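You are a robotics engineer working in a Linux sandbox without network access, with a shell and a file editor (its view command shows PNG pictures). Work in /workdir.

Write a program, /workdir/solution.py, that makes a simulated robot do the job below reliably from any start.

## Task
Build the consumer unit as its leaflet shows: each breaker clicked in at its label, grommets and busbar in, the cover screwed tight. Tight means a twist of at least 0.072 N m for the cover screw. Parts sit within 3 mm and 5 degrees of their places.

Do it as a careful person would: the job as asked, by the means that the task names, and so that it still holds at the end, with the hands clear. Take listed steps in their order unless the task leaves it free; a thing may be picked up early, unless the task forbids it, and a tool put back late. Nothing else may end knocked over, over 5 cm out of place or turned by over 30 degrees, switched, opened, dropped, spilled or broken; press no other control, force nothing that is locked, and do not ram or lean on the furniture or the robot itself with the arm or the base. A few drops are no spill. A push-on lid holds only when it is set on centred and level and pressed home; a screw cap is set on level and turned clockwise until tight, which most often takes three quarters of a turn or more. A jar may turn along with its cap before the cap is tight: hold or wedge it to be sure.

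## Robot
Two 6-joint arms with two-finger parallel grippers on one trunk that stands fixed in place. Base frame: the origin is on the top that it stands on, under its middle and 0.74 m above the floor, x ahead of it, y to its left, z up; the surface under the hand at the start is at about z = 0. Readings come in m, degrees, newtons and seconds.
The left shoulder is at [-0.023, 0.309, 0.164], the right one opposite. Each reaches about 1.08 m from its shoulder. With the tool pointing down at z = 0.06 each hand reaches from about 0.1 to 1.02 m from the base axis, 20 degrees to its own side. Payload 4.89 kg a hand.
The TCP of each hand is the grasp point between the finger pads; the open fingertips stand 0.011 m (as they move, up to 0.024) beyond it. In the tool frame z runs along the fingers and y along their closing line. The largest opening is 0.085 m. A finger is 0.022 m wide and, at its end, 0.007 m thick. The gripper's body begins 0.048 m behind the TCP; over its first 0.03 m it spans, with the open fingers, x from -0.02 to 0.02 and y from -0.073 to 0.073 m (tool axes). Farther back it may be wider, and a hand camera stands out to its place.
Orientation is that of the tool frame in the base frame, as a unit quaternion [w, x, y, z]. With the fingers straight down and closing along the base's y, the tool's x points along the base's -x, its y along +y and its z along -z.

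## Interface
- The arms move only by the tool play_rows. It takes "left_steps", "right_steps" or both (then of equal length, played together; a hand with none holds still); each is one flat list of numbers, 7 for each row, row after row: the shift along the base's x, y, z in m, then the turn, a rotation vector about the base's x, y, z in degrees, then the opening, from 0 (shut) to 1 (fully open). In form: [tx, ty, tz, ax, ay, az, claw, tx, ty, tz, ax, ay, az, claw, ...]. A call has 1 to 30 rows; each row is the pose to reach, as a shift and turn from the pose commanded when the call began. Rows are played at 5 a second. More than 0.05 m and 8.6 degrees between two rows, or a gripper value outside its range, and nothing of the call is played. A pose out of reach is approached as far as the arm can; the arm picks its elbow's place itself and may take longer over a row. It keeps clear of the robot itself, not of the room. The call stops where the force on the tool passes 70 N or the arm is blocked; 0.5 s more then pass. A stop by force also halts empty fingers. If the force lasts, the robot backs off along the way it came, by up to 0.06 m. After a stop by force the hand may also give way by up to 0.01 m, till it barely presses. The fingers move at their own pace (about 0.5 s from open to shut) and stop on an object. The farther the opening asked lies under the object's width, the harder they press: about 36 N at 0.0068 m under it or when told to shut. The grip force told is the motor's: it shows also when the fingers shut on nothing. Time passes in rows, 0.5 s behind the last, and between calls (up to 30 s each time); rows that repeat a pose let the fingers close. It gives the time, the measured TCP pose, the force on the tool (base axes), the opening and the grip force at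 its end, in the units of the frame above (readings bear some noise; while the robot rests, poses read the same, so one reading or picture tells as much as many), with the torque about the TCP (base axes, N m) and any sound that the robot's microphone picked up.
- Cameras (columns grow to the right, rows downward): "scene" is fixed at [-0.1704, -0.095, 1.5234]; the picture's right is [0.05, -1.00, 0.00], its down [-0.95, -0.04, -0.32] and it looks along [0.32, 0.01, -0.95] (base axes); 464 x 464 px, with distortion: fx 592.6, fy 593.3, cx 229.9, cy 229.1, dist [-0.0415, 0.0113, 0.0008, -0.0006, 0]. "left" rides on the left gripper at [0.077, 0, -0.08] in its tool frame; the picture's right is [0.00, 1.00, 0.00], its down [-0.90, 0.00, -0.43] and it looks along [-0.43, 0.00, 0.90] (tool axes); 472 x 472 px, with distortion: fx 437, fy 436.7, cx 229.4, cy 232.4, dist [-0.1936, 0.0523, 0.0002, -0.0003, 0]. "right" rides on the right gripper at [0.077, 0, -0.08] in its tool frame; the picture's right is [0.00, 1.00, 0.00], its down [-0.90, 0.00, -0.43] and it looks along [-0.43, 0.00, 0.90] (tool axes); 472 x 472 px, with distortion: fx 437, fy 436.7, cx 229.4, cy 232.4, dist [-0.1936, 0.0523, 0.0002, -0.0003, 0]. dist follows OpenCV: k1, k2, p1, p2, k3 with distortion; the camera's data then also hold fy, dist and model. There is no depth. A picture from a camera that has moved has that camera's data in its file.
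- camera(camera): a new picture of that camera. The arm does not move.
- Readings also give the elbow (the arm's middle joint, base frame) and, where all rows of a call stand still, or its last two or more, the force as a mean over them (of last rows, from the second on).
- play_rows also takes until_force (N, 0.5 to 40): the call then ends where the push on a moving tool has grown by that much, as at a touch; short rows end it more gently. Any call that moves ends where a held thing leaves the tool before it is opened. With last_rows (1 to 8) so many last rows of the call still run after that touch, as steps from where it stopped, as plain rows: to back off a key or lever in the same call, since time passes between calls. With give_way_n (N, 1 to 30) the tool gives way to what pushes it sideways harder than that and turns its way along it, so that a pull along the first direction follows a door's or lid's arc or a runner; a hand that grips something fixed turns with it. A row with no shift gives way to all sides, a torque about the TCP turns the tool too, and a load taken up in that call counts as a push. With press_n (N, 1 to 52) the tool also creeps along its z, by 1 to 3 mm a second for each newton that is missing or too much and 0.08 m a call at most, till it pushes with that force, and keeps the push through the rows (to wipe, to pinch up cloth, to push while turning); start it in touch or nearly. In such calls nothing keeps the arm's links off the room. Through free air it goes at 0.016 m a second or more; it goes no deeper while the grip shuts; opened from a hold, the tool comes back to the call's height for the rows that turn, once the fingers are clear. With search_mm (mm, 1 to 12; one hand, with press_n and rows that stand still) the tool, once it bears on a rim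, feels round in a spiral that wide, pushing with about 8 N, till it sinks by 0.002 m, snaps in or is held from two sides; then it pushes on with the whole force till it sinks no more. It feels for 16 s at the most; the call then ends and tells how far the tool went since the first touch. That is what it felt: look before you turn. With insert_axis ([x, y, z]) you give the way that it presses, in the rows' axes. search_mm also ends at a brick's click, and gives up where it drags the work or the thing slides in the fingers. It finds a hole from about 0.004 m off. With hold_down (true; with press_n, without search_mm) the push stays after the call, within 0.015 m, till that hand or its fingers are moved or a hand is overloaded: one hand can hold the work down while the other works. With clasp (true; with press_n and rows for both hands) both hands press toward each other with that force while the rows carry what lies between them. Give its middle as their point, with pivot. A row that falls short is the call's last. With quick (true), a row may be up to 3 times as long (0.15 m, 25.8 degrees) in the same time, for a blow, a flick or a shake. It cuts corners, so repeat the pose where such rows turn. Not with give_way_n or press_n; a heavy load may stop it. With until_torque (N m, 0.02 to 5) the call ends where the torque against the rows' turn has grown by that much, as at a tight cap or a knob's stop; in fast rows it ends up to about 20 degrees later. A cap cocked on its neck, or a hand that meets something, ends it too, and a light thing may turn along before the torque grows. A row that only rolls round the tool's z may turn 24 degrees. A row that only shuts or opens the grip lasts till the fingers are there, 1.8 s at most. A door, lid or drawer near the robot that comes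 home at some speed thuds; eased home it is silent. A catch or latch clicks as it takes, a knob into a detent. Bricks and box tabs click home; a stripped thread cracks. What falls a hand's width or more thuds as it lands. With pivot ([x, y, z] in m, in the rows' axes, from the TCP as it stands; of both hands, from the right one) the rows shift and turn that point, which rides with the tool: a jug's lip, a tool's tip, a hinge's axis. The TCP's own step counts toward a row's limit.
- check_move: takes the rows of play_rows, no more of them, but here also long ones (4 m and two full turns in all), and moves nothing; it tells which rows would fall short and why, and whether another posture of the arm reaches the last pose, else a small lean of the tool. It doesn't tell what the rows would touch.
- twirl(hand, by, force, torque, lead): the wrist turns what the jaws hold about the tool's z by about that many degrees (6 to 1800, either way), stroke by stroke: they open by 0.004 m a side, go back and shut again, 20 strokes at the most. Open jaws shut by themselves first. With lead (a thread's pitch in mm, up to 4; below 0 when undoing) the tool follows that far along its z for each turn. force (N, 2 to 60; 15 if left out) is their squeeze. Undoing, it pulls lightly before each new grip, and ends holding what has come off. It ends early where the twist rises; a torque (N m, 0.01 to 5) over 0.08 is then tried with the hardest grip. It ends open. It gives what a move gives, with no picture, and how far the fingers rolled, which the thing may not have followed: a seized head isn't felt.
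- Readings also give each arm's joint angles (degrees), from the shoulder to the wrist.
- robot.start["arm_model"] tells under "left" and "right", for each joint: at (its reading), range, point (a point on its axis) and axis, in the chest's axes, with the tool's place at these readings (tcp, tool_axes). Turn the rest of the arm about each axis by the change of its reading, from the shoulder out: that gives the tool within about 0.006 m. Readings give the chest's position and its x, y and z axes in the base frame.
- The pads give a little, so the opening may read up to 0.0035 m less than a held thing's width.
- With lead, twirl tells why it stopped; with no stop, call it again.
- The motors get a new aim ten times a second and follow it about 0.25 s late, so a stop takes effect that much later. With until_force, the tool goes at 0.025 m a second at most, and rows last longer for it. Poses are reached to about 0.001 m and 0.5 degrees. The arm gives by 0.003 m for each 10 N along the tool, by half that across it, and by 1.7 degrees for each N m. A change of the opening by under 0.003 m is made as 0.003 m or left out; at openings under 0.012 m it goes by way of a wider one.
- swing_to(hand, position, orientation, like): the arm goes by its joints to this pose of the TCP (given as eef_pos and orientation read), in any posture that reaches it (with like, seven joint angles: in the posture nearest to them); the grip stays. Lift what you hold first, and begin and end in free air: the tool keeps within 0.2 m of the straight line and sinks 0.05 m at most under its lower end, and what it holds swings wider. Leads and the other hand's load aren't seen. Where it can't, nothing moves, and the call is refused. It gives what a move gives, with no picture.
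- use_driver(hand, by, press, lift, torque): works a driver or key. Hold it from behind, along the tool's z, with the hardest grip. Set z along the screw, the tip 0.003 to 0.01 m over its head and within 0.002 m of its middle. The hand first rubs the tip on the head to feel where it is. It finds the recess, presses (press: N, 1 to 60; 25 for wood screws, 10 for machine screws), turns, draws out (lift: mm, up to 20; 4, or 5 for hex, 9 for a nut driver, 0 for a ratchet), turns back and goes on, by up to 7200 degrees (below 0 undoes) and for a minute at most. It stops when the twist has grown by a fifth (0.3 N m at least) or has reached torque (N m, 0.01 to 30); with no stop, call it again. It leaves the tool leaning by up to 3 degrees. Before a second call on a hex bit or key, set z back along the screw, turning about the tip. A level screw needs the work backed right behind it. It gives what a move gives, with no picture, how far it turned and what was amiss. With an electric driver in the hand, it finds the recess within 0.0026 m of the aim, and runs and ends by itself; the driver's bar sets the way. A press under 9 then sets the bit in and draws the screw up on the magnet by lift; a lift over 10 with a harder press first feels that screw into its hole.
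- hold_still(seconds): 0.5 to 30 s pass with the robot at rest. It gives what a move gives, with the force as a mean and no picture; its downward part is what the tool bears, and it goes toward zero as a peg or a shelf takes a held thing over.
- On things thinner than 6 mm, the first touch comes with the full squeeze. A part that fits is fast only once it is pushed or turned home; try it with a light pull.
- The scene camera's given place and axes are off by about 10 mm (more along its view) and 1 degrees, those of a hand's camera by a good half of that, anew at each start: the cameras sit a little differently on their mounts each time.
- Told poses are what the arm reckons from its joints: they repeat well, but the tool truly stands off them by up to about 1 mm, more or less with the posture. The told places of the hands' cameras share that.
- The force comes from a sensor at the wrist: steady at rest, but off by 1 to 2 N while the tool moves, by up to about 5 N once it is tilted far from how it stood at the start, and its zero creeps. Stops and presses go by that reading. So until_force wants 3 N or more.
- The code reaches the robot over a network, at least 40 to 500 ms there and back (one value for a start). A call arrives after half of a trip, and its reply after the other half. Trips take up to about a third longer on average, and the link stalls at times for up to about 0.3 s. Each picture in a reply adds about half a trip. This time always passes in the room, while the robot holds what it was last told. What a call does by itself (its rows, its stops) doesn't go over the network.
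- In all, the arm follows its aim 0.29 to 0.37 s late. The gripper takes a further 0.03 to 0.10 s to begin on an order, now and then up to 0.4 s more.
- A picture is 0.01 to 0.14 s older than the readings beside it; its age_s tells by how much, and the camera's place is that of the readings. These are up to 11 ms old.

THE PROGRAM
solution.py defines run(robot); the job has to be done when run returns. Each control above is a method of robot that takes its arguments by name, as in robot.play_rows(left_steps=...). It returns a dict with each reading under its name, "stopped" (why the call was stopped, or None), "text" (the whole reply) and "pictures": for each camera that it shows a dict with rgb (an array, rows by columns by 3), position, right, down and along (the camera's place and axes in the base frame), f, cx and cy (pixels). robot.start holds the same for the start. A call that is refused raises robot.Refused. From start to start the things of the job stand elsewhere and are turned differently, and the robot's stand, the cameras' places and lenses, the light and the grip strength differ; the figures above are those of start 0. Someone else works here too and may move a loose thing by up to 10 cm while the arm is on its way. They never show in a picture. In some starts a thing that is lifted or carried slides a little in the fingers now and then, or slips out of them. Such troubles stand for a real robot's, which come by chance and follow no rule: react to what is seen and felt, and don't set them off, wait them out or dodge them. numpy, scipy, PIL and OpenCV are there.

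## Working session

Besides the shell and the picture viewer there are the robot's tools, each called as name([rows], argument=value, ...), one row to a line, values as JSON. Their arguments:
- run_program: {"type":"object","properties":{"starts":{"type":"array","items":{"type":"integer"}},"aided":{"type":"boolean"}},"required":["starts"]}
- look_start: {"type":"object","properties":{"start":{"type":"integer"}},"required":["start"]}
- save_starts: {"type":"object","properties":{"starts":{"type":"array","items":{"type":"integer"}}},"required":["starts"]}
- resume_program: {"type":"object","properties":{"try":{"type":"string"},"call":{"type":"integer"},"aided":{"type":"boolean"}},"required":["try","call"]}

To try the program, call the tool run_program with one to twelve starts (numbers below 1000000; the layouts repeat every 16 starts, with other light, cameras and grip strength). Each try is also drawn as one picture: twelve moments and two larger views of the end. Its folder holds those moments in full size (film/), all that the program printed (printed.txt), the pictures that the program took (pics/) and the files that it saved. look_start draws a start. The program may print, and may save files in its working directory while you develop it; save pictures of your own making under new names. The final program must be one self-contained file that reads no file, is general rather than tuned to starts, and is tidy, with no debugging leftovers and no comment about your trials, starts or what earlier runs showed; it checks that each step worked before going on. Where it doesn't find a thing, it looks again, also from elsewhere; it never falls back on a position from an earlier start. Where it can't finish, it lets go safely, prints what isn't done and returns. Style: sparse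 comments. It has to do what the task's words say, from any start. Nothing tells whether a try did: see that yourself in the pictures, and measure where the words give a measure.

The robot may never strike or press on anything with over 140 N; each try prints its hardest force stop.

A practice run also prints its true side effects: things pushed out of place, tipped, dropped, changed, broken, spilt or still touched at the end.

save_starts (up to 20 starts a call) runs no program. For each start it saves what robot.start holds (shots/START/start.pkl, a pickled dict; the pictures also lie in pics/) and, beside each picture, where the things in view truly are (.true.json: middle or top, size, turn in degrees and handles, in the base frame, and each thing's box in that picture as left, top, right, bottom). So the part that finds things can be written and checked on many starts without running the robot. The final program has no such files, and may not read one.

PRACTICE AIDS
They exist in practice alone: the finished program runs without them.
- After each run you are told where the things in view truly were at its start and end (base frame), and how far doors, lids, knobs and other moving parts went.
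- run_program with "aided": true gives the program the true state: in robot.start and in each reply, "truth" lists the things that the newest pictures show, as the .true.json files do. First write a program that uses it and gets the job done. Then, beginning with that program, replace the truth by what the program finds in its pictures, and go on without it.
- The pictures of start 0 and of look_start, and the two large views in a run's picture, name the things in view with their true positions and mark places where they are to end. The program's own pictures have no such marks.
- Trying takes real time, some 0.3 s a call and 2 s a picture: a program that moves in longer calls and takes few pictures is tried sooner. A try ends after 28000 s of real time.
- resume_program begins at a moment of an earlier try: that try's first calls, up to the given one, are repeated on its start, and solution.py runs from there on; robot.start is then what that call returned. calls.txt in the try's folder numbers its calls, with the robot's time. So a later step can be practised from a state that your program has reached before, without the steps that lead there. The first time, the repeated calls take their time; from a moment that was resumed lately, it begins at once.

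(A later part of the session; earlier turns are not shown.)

View /workdir/v/a.png

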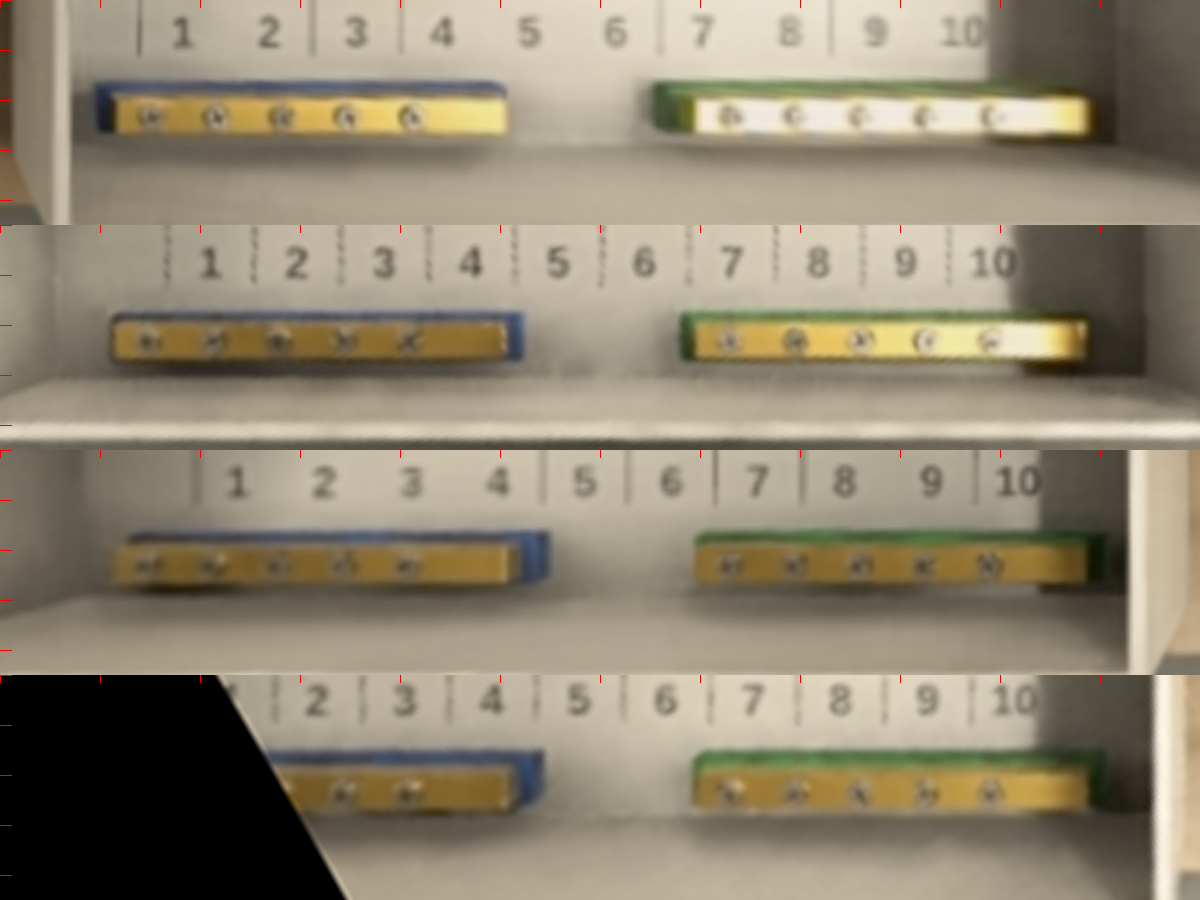

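```bash
cd /workdir; wc -l src/*.py; cat src/a_geom.py src/b_shapes.py
```

```text
   162 src/a_geom.py
   165 src/b_shapes.py
   219 src/c_view.py
   185 src/d_room.py
   229 src/e_find.py
   106 src/e_heap.py
    59 src/e_screw.py
   137 src/f_parts.py
   197 src/g_arm.py
   240 src/h_bench.py
   140 src/i_plan.py
   366 src/j_work.py
    46 src/k_run.py
  2251 total
import contextlib
import functools
import itertools
import math

import cv2
import numpy as np
from scipy import ndimage
from scipy.optimize import linear_sum_assignment
from scipy.spatial.transform import Rotation

MM = 0.001
X, Y, Z = np.eye(3)
DOWN = np.diag([-1.0, 1.0, -1.0])
HANDS = ("left", "right")


# ---------------------------------------------------------------- geometry

def rx(deg):
    c, s = math.cos(math.radians(deg)), math.sin(math.radians(deg))
    return np.array([[1, 0, 0], [0, c, -s], [0, s, c]])


def ry(deg):
    c, s = math.cos(math.radians(deg)), math.sin(math.radians(deg))
    return np.array([[c, 0, s], [0, 1, 0], [-s, 0, c]])


def rz(deg):
    c, s = math.cos(math.radians(deg)), math.sin(math.radians(deg))
    return np.array([[c, -s, 0], [s, c, 0], [0, 0, 1]])


def pose(p=(0, 0, 0), R=None):
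    T = np.eye(4)
    T[:3, 3] = p
    if R is not None:
        T[:3, :3] = R
    return T


def shift(x=0.0, y=0.0, z=0.0):
    return pose((x, y, z))


def turn(R):
    return pose(R=R)


def inv(T):
    return pose(-T[:3, :3].T @ T[:3, 3], T[:3, :3].T)


def carry(T, points):
    return np.asarray(points) @ T[:3, :3].T + T[:3, 3]


def from_rotvec(v):
    return cv2.Rodrigues(np.asarray(v, float))[0]


def rotvec(R):
    return Rotation.from_matrix(R).as_rotvec()


def apart(A, B):
    """Distance (m) and angle (degrees) between two poses."""
    cos = (np.trace(A[:3, :3].T @ B[:3, :3]) - 1) / 2
    return float(np.linalg.norm(A[:3, 3] - B[:3, 3])), math.degrees(math.acos(min(1, max(-1, cos))))


def blend(A, B, t):
    v = rotvec(B[:3, :3] @ A[:3, :3].T)
    return pose(A[:3, 3] + t * (B[:3, 3] - A[:3, 3]), from_rotvec(t * v) @ A[:3, :3])


def line(A, B, step=0.02, angle=6.0):
    d, a = apart(A, B)
    n = max(1, math.ceil(max(d / step, a / angle)))
    return [blend(A, B, (k + 1) / n) for k in range(n)]


def unit(v):
    v = np.asarray(v, float)
    return v / np.maximum(np.linalg.norm(v, axis=-1, keepdims=True), 1e-12)


def wrap(deg):
    return (deg + 180) % 360 - 180


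def heading(v):
    return math.degrees(math.atan2(v[1], v[0]))


def aiming(z, y):
    """The rotation with this z axis and, as nearly as may be, this y axis."""
    z = unit(z)
    x = unit(np.cross(y, z))
    return np.c_[x, np.cross(z, x), z]


# ---------------------------------------------------------------- the arms

UPPER, FORE, SIDE, WRIST, HAND, SHOULDER_Z = 0.425, 0.392, 0.134, 0.1, 0.242, 0.164
FULL_GAP = 0.085


def tip_reach(gap):
    """How far the fingertips stand beyond the TCP at this opening."""
    return math.sqrt(0.0567 ** 2 - (gap / 2 - 0.0055) ** 2) - 0.032


class Chain:
    """Kinematics of one arm; the right one is the left one mirrored."""

    def __init__(self, model, chest):
        self.base = (np.array(model["point"][0]) + chest) * [1, 1, 0]
        self.mirror = np.diag([1.0, np.sign(self.base[1]), 1.0])
        self.limits = np.delete(np.array(model["range"]), 2, 0)

    def frames(self, q):
        R1 = rz(-q[0])
        side = -R1[:, 1]
        shoulder = SHOULDER_Z * Z
        elbow = shoulder + UPPER * R1 @ ry(q[1])[:, 2]
        wrist = elbow + FORE * R1 @ ry(q[1] + q[2])[:, 2]
        Rw = R1 @ ry(q[1] + q[2] - q[3])
        R = Rw @ rx(q[4] - 90) @ rz(q[5]) @ DOWN
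        tcp = wrist + SIDE * side + WRIST * Rw[:, 0] + HAND * R[:, 2]
        M = self.mirror
        T = pose(M @ tcp + self.base, M @ R @ M)
        return T, M @ side, M @ shoulder + self.base, M @ elbow + self.base, M @ wrist + self.base, M @ Rw[:, 0]

    def fk(self, q):
        return self.frames(q)[0]

    def ik(self, T, flipped=False, margin=3.0):
        M = self.mirror
        R = M @ T[:3, :3] @ M
        w = M @ (T[:3, 3] - self.base) - HAND * R[:, 2]
        r = math.hypot(w[0], w[1])
        if r < SIDE + 0.004:
            return None
        q1 = wrap(-heading(w) - math.degrees(math.asin(SIDE / r)))
        Q = rz(q1) @ R @ DOWN
        lean = -math.degrees(math.asin(min(1, max(-1, Q[1, 2]))))
        pitch, roll = math.degrees(math.atan2(Q[0, 2], Q[2, 2])), math.degrees(math.atan2(Q[1, 0], Q[1, 1]))
        if flipped:
            lean, pitch, roll = 180 - lean, pitch + 180, roll + 180
        v = rz(q1) @ w - WRIST * ry(pitch)[:, 0] - SHOULDER_Z * Z
        cos = (v[0] ** 2 + v[2] ** 2 - UPPER ** 2 - FORE ** 2) / (2 * UPPER * FORE)
        if abs(cos) >= 1:
            return None
        bend = math.acos(cos)
        q2 = math.degrees(math.atan2(v[0], v[2]) - math.atan2(FORE * math.sin(bend), UPPER + FORE * cos))
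        q3 = math.degrees(bend)
        q = np.array([q1, wrap(q2), q3, wrap(q2 + q3 - pitch - 103) + 103, wrap(lean + 90), wrap(roll)])
        if (q < self.limits[:, 0] + margin).any() or (q > self.limits[:, 1] - margin).any():
            return None
        return q


# ---------------------------------------------------------------- shapes (sizes in mm)

PAINT = {
    "white": (225, 222, 215), "black": (45, 45, 45), "grey": (105, 105, 108), "steel": (150, 148, 145),
    "wood": (205, 165, 110), "copper": (175, 105, 55), "red": (190, 35, 35), "orange": (225, 105, 35),
    "yellow": (230, 185, 40), "green": (35, 140, 65), "blue": (40, 85, 175), "purple": (110, 65, 160),
}


def box(paint, x, y, z, rounded=False, solid=True):
    """A block or an upright cylinder; a side is a (low, high) pair or a half width."""
    ends = np.array([sorted(s) if isinstance(s, tuple) else (-s, s) for s in (x, y, z)], float) * MM
    return ends[:, 0], ends[:, 1], paint, rounded, solid


def rod(paint, x, y, r, z, solid=True):
    return box(paint, (x - r, x + r), (y - r, y + r), z, True, solid)


def patch(paint, x, y, z):
    return box(paint, x, y, (z - 0.4, z + 0.02), solid=False)


def spot(paint, x, y, r, z):
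    return rod(paint, x, y, r, (z - 0.4, z + 0.02), solid=False)


class Shape:
    def __init__(self, pieces, step=3.0):
        self.lo, self.hi = np.array([p[0] for p in pieces]), np.array([p[1] for p in pieces])
        self.colour = np.array([PAINT[p[2]] for p in pieces], float)
        self.paint = np.array([list(PAINT).index(p[2]) for p in pieces])
        self.round = np.array([p[3] for p in pieces])
        self.solid = np.array([p[4] for p in pieces])
        self.mid, self.half = (self.lo + self.hi) / 2, (self.hi - self.lo) / 2
        self.bounds = np.array([self.lo.min(0), self.hi.max(0)])
        self.centre = self.bounds.mean(0)
        self.corners = np.array([c for k in np.flatnonzero(self.solid)
                                 for c in itertools.product(*zip(self.lo[k], self.hi[k]))])
        self.step = step * MM
        self.points, self.tangents = self.trace_edges()

    def paint_at(self, points):
        d = np.abs(points[:, None] - self.mid)
        in_circle = np.hypot(d[..., 0], d[..., 1]) < self.half[:, 0]
        inside = (d < self.half).all(-1) & (in_circle | ~self.round)
        last = len(self.lo) - 1 - inside[:, ::-1].argmax(1)
        return np.where(inside.any(1), self.paint[last], -1)

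    def trace_edges(self):
        """Points on the creases and paint borders, with their directions."""
        rows = []
        for mid, half, rounded in zip(self.mid, self.half, self.round):
            if rounded:
                for a in np.linspace(0, 360, max(10, int(9 * half[0] / self.step)), endpoint=False):
                    R = rz(a)
                    rows += [(mid + half[0] * R[:, 0] + s * half[2] * Z, R[:, 1], R[:, 0], Z) for s in (-1, 1)]
                continue
            for t, u, v in ((X, Y, Z), (Y, Z, X), (Z, X, Y)):
                length = 2 * half @ t
                n = max(1, round(length / self.step)) if length > 1.5 * MM else 0
                rows += [(mid + ((k + 0.5) / n - 0.5) * length * t + (a * u + b * v) * half, t, u, v)
                         for k in range(n) for a in (-1, 1) for b in (-1, 1)]
        P, T, U, V = np.array(rows).transpose(1, 0, 2)
        around = np.array([self.paint_at(P + 0.15 * MM * (a * U + b * V))
                           for a, b in ((1, 1), (1, -1), (-1, -1), (-1, 1))])
        filled = (around >= 0).sum(0)
        top = np.sort(around, 0)
        real = (filled % 2 == 1) | ((filled == 2) & (top[2] != top[3]))
        _, first = np.unique(np.round(np.c_[P / (0.2 * MM), np.abs(T)][real]), axis=0, return_index=True)
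        return P[real][first], T[real][first]

    def outline(self, eye):
        """The edge points, and the sides of the cylinders as seen from eye."""
        P, T = [self.points], [self.tangents]
        for k in np.flatnonzero(self.round & (self.half[:, 2] > MM)):
            side = unit(np.cross(Z, eye - self.mid[k])) * self.half[k, 0]
            n = max(2, round(2 * self.half[k, 2] / self.step))
            axis = self.mid[k] + np.outer((2 * np.arange(n) + 1) / n - 1, Z * self.half[k, 2])
            P += [axis + side, axis - side]
            T += [np.tile(Z, (2 * n, 1))]
        return np.concatenate(P), np.concatenate(T)

    def cast(self, eye, rays):
        """For each ray: how far it gets (in ray lengths), the piece it meets and that face's axis."""
        rays = np.where(np.abs(rays) < 1e-9, 1e-9, rays)[:, None]
        a, b = (self.lo - eye) / rays, (self.hi - eye) / rays
        near, far = np.minimum(a, b), np.maximum(a, b)
        if self.round.any():
            o, d = (eye - self.mid[self.round])[:, :2], rays[..., :2]
            dd, od = (d * d).sum(-1), (o * d).sum(-1)
            disc = od ** 2 - dd * ((o * o).sum(-1) - self.half[self.round, 0] ** 2)
            root = np.where(disc > 0, np.sqrt(np.abs(disc)), -dd)
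            near[:, self.round, :2] = ((-od - root) / dd)[..., None]
            far[:, self.round, :2] = ((-od + root) / dd)[..., None]
        enter = near.max(-1)
        enter = np.where((enter < far.min(-1)) & (enter > 0), enter, np.inf)
        piece = enter.argmin(1)
        n = np.arange(len(piece))
        return enter[n, piece], np.where(np.isfinite(enter[n, piece]), piece, -1), near[n, piece].argmax(-1)


class Thing:
    def __init__(self, name, shape, T):
        self.name, self.shape, self.T = name, shape, T

    @property
    def middle(self):
        return carry(self.T, self.shape.centre)


# Each part's frame is the one it has in the finished unit: x along the rail, y to the far wall, z up.

def breaker_shape(ways, paint):
    w = 9 * ways - 0.25
    pieces = [box("white", w, 41, (4.5, 45.5)), box("white", w, 22.1, (45.5, 70.7))]
    pieces += [box("white", w, (s * 17.7, s * 41), (0, 4.5)) for s in (-1, 1)]
    if paint:
        pieces += [patch(paint, w - 1.5, (-19, 1), 70.7), box(paint, w - 2.5, (-14.6, -8.2), (70.7, 80))]
        for x in (np.arange(ways) - (ways - 1) / 2) * 18:
            pieces += [spot("black", x, s * 29.3, 2.8, 45.8) for s in (-1, 1)]
            pieces += [patch("black", (x - 3.7, x + 3.7), (-36.7, -33.3), 45.5)]
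    return Shape(pieces)


def base_shape():
    far = (72, 74.9)
    pieces = [box("wood", 135.8, 84.9, (0, 11.3)), box("white", 115.9, 74.9, (11.3, 14.2)),
              box("white", 115.9, (-74.9, -72), (14.2, 82)), box("white", 115.9, far, (14.2, 54)),
              box("steel", 90.3, 17.3, (14.2, 21.7))]
    for s in (-1, 1):
        pieces += [box("white", (s * 113, s * 115.9), 74.9, (14.2, 82)),
                   box("white", (s * 90.3, s * 115.9), 10, (14.2, 82)), spot("black", s * 104, 0, 2.5, 82),
                   box("white", (s * 14.1, s * 45.9), far, (54, 82)),
                   box("white", (s * 74.1, s * 115.9), far, (54, 82))]
    pieces += [patch("grey", (k * 25 - 6, k * 25 + 6), 2.5, 21.7) for k in range(-3, 4)]
    return Shape(pieces, 6)


def cover_shape():
    pieces = []
    for s in (-1, 1):
        pieces += [box("white", 115.9, (s * 23.3, s * 74.8), (0, 2.6)),
                   box("white", (s * 90.7, s * 115.9), 23.3, (0, 2.6)),
                   box("white", 86.9, (s * 31.4, s * 42.5), (2.6, 17.8)), spot("black", s * 104, 0, 2.9, 2.6)]
    return Shape(pieces + [patch("yellow", (-52, 92), (-68.9, -49), 2.6)], 6)


BASE, COVER = base_shape(), cover_shape()
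GROMMET = Shape([box("black", 13.7, 1.8, (3, 30.2))]
                + [box("black", 17, (s * 1.8, s * 4.5), (0, 30.2)) for s in (-1, 1)], 2)
BUSBAR = Shape([box("grey", 52.8, 4.4, (9.5, 13.9)), box("grey", 10.7, 4, (13.9, 26.6))]
               + [box("copper", (x - 3, x + 3), 1, (0, 9.5)) for x in range(-45, 46, 18)], 2.5)
SCREW = Shape([rod("steel", 0, 0, 4.4, (0, 3.8)), rod("steel", 0, 0, 2.3, (-14, 0))], 1.2)
RACK = Shape([box("wood", 170, 16, (0, 14)), patch("copper", (45.5, 154.5), 2.2, 14)]
             + [patch("copper", (x - 18, x + 18), 5, 14) for x in (-140, -80, -20)], 6)
HOLDER = Shape([box("wood", 39.8, 13.9, (0, 16))] + [spot("black", x, 0, 2.5, 16) for x in (-20, 20)], 4)
BLOCK = Shape([box("wood", 52.4, 35, (0, 69.9)), spot("black", 0, 0, 4, 69.9)], 5)
DRIVER = Shape([rod("steel", 0, 0, 3.2, (0, 90)), rod("black", 0, 0, 12, (90, 114)), box("red", 3.9, (-31, 20), (98.3, 106)),
                box("black", 21.1, 12.8, (126, 191)), box("yellow", 19.8, 19.8, (114, 219.2)),
                patch("black", 5.1, 1, 219.2), patch("black", 1, 5.1, 219.2)], 3)
LEAFLET = Shape([box("white", 210.5, (0, 312), (-3, 0))], 10)
LEAFLET_BULK = Shape([box("white", 213, (-5, 318), (-190, 0))], 1000)
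```

```bash
cd /workdir; cat src/e_heap.py src/f_parts.py
```

```text
# ---------------------------------------------------------------- seeing a part that lies anyhow

CUBE_TURNS = Rotation.create_group("O").as_matrix()


class Lines:
    """The straight edges in a picture that aren't those of known things, as the rays to their two ends."""

    def __init__(self, view, known):
        grey = np.uint8(255 * np.clip(view.rgb.mean(2) / 255, 0, 1) ** 0.7)
        ends = cv2.createLineSegmentDetector(cv2.LSD_REFINE_STD, 1.0, 0.6, 0.5).detect(grey)[0].reshape(-1, 2, 2)
        ends = ends[np.linalg.norm(ends[:, 0] - ends[:, 1], axis=1) > 11]
        taken = np.ascontiguousarray(~unveiled(view, view.hides), np.uint8)
        for thing in known:
            edges = Edges(thing.shape, thing.T, view, [t for t in known if t is not thing])
            for point, along in zip(edges.P, edges.along * thing.shape.step / 2) if thing.shape.step < 0.1 else ():
                cv2.polylines(taken, [np.int32(8 * view.project(carry(thing.T, [point - along, point + along])))], False, 1, 3, shift=3)
        u, v = np.clip(np.round(np.linspace(ends[:, 0], ends[:, 1], 9)), 0, view.size - 1).astype(int).T
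        self.eye, self.rays = view.T[:3, 3], view.rays(ends[taken[v, u].mean(1) < 0.7].astype(float)).reshape(-1, 2, 3)
        self.normals = unit(np.cross(self.rays[:, 0], self.rays[:, 1]))
        self.ways = self.rays[:, 1] - self.rays[:, 0]

    def overlap(self, spans, k):
        """The share of each span (two points) that runs beside line k."""
        t = ((unit(spans - self.eye) - self.rays[k, :1]) * self.ways[k, None]).sum(-1) / (self.ways[k, None] ** 2).sum(-1)
        return np.ptp(np.clip(t, 0, 1), axis=1) / (np.ptp(t, axis=1) + 1e-9)

    def support(self, spans):
        """How well the picture bears out each span."""
        miss = np.abs((spans - self.eye) @ self.normals.T).max(1)
        i, k = np.nonzero(miss < 0.003)
        best = np.zeros(len(spans))
        np.maximum.at(best, i, np.exp(-(miss[i, k] / 0.002) ** 2) * np.minimum(1.5 * self.overlap(spans[i], k), 1))
        return best


def loose_edges(views, middle, reach, known):
    """Points along the edges that several pictures agree on and no known thing has, and their directions."""
    lines, solids, found = [Lines(view, known) for view in views], Solids(known), [np.zeros((0, 6))]
    for own in lines:
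        others = [other for other in lines if other is not own]
        for rays, normal in zip(own.rays, own.normals):
            spans = []
            for other in others:
                k = np.flatnonzero((np.abs(other.normals @ normal) < 0.975) & (np.abs(other.normals @ rays.T) > 0.02).all(1))
                meets = own.eye + ((other.normals[k] @ (other.eye - own.eye))[:, None] / (other.normals[k] @ rays.T))[..., None] * rays
                spans.append(meets[(np.abs(meets[..., 2] - 0.09) < 0.095).all(1) & (other.overlap(meets, k) > 0.4)])
            spans = np.concatenate(spans)
            support = sum(other.support(spans) for other in others)
            if support.max(initial=0) > 2.1:
                a, b = spans[support.argmax()]
                points = np.linspace(a, b, 2 + int(np.linalg.norm(b - a) / 0.003))
                free = np.minimum(points[:, 2], solids.gaps(np.c_[points, np.zeros(len(points))])) > 0.003
                free &= np.linalg.norm((points - middle)[:, :2], axis=1) < reach
                found.append(np.c_[points, np.tile(unit(b - a), (len(points), 1))][free])
    return np.hsplit(np.concatenate(found), 2)


def square_frames(along, most=5):
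    """Rotations whose axes many of the directions follow."""
    along, counts = np.unique(along, axis=0, return_counts=True)
    frames, fresh, cos = [], np.ones(len(along)), np.abs(along @ along.T)
    parallel = np.exp((cos - 1) / 0.003) * counts
    for _ in range(most if len(along) else 0):
        first = (parallel @ fresh).argmax()
        second = (parallel @ (0.3 + fresh) * (cos[first] < 0.12)).argmax()
        if cos[first, second] < 0.12:
            frames.append(aiming(along[first], along[second]))
            fresh *= 1 - 0.9 * (cos[second] > 0.99)
        fresh *= cos[first] < 0.99
    return frames


def is_borne(shape, T, known):
    """Whether a part at T rests on the table or on something known, and isn't inside it."""
    balls = moved(T, part_balls(shape))
    return abs(min(balls[:, 2].min(), Solids(known).gaps(balls).min())) < 0.007


def fallen_poses(shape, points, along, known, most=12):
    """Poses at which many of the points lie on the shape's edges, the best first."""
    found = []
    for frame, cube in itertools.product(square_frames(along), CUBE_TURNS):
        R = frame @ cube
        votes = np.concatenate([((points @ R)[np.abs(along @ R[:, k]) > 0.985, None]
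                                 - shape.points[np.abs(shape.tangents[:, k]) > 0.999]).reshape(-1, 3) for k in range(3)])
        cells = np.round((votes - votes.min(0)) / 0.003).astype(int)
        size = cells.max(0) + 1
        tally = np.bincount(np.ravel_multi_index(cells.T, size), minlength=size.prod()).reshape(size)
        tally = ndimage.gaussian_filter(tally.astype(np.float32), 0.6, mode="constant", truncate=2)
        for _ in range(3):
            peak = np.array(np.unravel_index(tally.argmax(), size))
            found.append((tally.max(), pose(R @ (votes.min(0) + 0.003 * peak), R)))
            tally[tuple(slice(max(k - 2, 0), k + 3) for k in peak)] = 0
    poses = []
    for _, T in sorted(found, key=lambda f: -f[0]):
        if len(poses) < most and is_borne(shape, T, known) and not any(alike(shape, T, other) for other in poses):
            poses.append(T)
    return poses


def alike(shape, A, B):
    """Whether the shape fills the same room in both poses."""
    return np.linalg.norm(carry(A, shape.corners)[:, None] - carry(B, shape.corners), axis=2).min(1).max() < 0.004


# ---------------------------------------------------------------- the parts and the ways to hold them

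HALF_TURN = turn(rz(180))
RAIL_Z, SLOT_Y, SLOT_Z, NOTCH_Y, NOTCH_Z, RIM_Z, LID_Z = np.array([17.2, -35, 54.5, 73.45, 51.5, 82.7, 86.3]) * MM
NOTCHES, HOLES = np.array([-60, 0, 60]) * MM, np.array([-104, 104]) * MM
BREAKERS = {"red": ("main switch", 2), "black": ("earth leakage breaker", 2), "purple": ("oven breaker", 1),
            "yellow": ("hob breaker", 1), "blue": ("socket breaker", 1), "orange": ("fan breaker", 1),
            "green": ("lighting breaker", 1), "white": ("blanking piece", 1)}


def resting(shape, R):
    return pose((0, 0, -(shape.corners @ R[2]).min()), R)


class Grip:
    """The TCP's pose on a part, the width that it holds, and the opening that it comes and goes with."""

    def __init__(self, T, width, opening, cost, final):
        self.T, self.width, self.opening, self.cost, self.final = T, width, opening, cost, final


def grips(across, width, spares, tips, cost=0.0, final=False, ahead=-Z):
    """tips holds (the middle of the fingertips in mm, the hand's lean from ahead about the closing line)."""
    found = []
    for (tip, lean), (k, spare), side in itertools.product(tips, enumerate(spares), (1, -1)):
        R = aiming(from_rotvec(math.radians(lean) * across) @ ahead, side * across)
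        T = pose(np.array(tip) * MM - tip_reach(width * MM - 0.002) * R[:, 2], R)
        found.append(Grip(T, width * MM, (width + 2 * spare) * MM, cost + 0.3 * k + final * abs(lean) / 20, final))
    return found


def leaning(leans, low):
    """Fingertips that lean both ways, with their lower corner at this height."""
    return [((0, 0, low + 11 * math.sin(math.radians(a))), s * a) for a in leans for s in (-1, 1)]


@functools.cache
def makeshift_grips(shape):
    """Many ways to get the pads on two opposite faces, for a part that lies awkwardly."""
    pad = np.array([(x, 0, -z) for x in (-9, -3, 3, 9) for z in (2, 5, 9, 14)]) * MM
    solids, flat, found = Solids([Thing("part", shape, pose())]), shape.solid & ~shape.round, []
    for across, angle in itertools.product((X, Y, Z), range(0, 360, 15)):
        R = aiming(from_rotvec(math.radians(angle) * across) @ np.roll(across, 1), across)
        spans = shape.corners @ R
        for x, z in itertools.product(np.arange(spans[:, 0].min(), spans[:, 0].max(), 0.007),
                                      np.arange(spans[:, 2].min() + 0.007, spans[:, 2].max(), 0.006)):
            inside = ((np.abs(((pad + [x, 0, z]) @ R.T)[:, None] - shape.mid) < shape.half) | (across > 0)).all(2) & flat
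            low, high = np.where(inside, shape.lo @ across, 1).min(1), np.where(inside, shape.hi @ across, -1).max(1)
            touching, width = ((low < low.min() + MM) & (high > high.max() - MM)).sum(), round((high.max() - low.min()) / MM, 1)
            if touching >= 4 and 8 <= width < 50:
                tip = R @ [x, (low.min() + high.max()) / 2, z]
                cost = 2 + 6 / touching + np.linalg.norm(tip - shape.centre) / 0.04
                found += [grip for grip in grips(across, width, (6, 3), [(tip / MM, 0)], cost, ahead=R[:, 2])
                          if solids.gaps(moved(grip.T, hand_balls(grip.width + 0.004))).min() > 0.0015]
    return found


class Kind:
    """rests are the ways to lie on the table, the usual ones first; after the turn twin, a part looks much the same."""

    def __init__(self, plain, rests, holds=(), usual=1, twin=None):
        self.plain, self.rests, self.grips, self.usual, self.twin = plain, rests, holds, usual, twin


def breaker_kind(ways):
    plain = breaker_shape(ways, None)
    holds = grips(Y, 44.2, (9, 5), [((x, 0, 49), 0) for x in ((-4, 4) if ways == 1 else (0,))], final=True)
    holds += grips(Y, 44.2, (9, 5), leaning((25, 45, 60, 90), 48.5))
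    holds += grips(X, 18 * ways - 0.5, (7,), [((0, 0, 44), 0)] + leaning((25, 50), 42), 0.5)
    for s, end in itertools.product((-1, 1), repeat=2):
        holds += grips(Z, 45.5, (8,), [((0, 36 * end, 22.75), a) for a in (0, -30 * s * end)], 1.0, ahead=s * X)
    return Kind(plain, [resting(plain, R) for R in (rz(0), ry(90), rx(90))], holds, ways, HALF_TURN)


def grommet_kind():
    holds = grips(Y, 9, (8, 4), [((0, 0, 14), 0)], final=True)
    holds += grips(Y, 9, (8, 4), [((x, 0, 18), 0) for x in (-5, 0, 5)], 0.5, True)
    holds += grips(Y, 9, (8, 4), leaning((25, 45), 12) + leaning((25,), 17) + [((0, 0, 12), a) for a in (-135, 135)])
    holds += grips(X, 34, (7,), [((0, 0, 16), 0)] + [((0, s * y, z), -s * a) for s in (-1, 1)
                                                     for y, z, a in ((4.3, 12, 45), (-3.4, 15, 90))], 0.5)
    rests = [resting(GROMMET, R) for R in (rz(0), rx(90), ry(90), rx(180))]
    return Kind(GROMMET, rests, holds, twin=rests[3])


def busbar_kind():
    def tab(*tips):
        return [((0, s * y, z), -s * a) for y, z, a in tips for s in (-1, 1)]

    holds = grips(X, 21.4, (7,), tab((3, 16, 0), (3.5, 18, 20), (5.4, 15.6, 35)), final=True)
    holds += grips(X, 21.4, (7,), tab((-3.4, 26.5, 90), (1, 20, 65)))
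    return Kind(BUSBAR, [pose(), resting(BUSBAR, rx(90))], holds, 2)


def screw_kind():
    """In a tight place the hand leans, with a corner of the fingertips at the screw, and may be turned askew."""
    def cornered(x, across):
        edge = 11 * np.cross(Z, across)
        return [([x, 0, 0.5] + np.sign(a) * from_rotvec(math.radians(a) * across) @ edge, a)
                for a in (0, -15, 15, -30, 30, -40, 40, -50, 50, -60, 60)]

    holds = [grip for grip in grips(Y, 8.9, (5,), [((8, 0, 0.5), 0)], final=True) if grip.T[0, 0] > 0]
    for askew in range(-75, 91, 15):
        across, (x, width, spares) = rz(askew) @ Y, (1.6, 8.9, (5, 3.5)) if abs(askew) < 45 else (-4.5, 4.6, (11,))
        holds += grips(across, width, spares, cornered(x, across), 0.3 + abs(askew) / 30)
    for grip in holds:
        grip.T = inv(SCREW_LYING) @ grip.T
    return Kind(SCREW, [SCREW_LYING], holds)


KINDS = {
    1: breaker_kind(1), 2: breaker_kind(2), "grommet": grommet_kind(), "busbar": busbar_kind(), "screw": screw_kind(),
    "cover": Kind(COVER, [shift(z=0.006)], grips(Y, 11, (5,), [((0, 36.95, 7), 0)], final=True), twin=HALF_TURN),
    "driver": Kind(DRIVER, [shift(z=0.006)], grips(Y, 42, (12,), [((0, 0, 185), 0)], final=True), twin=HALF_TURN),
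    "rack": Kind(RACK, [pose()]), "holder": Kind(HOLDER, [pose()]), "block": Kind(BLOCK, [pose()]),
    "leaflet": Kind(LEAFLET, [pose((0, 0, 0.005), rx(55))]),
}


class Part(Thing):
    """A thing of the job. In its place it may stand in so many ways, evenly turned about z."""

    def __init__(self, name, ways=1, kind=None, shape=None, paint=None):
        self.kind, self.ways, self.paint, self.done = KINDS[kind or name], ways, paint, False
        super().__init__(name, shape or self.kind.plain, None)

    def look_alikes(self, T):
        return [T] if self.kind.twin is None or self.paint == "white" else [T, T @ self.kind.twin]


def inventory():
    parts = [Part(name, 1 + (paint == "white"), width, None if paint == "white" else breaker_shape(width, paint), paint)
             for paint, (name, width) in BREAKERS.items()]
    parts += [Part(name, 2) for name in ("grommet", "grommet", "grommet", "busbar")]
    parts += [Part(name) for name in ("cover", "rack", "holder", "block")]
    return parts + [Part("leaflet", shape=LEAFLET_BULK), Part("driver", 12)]
```

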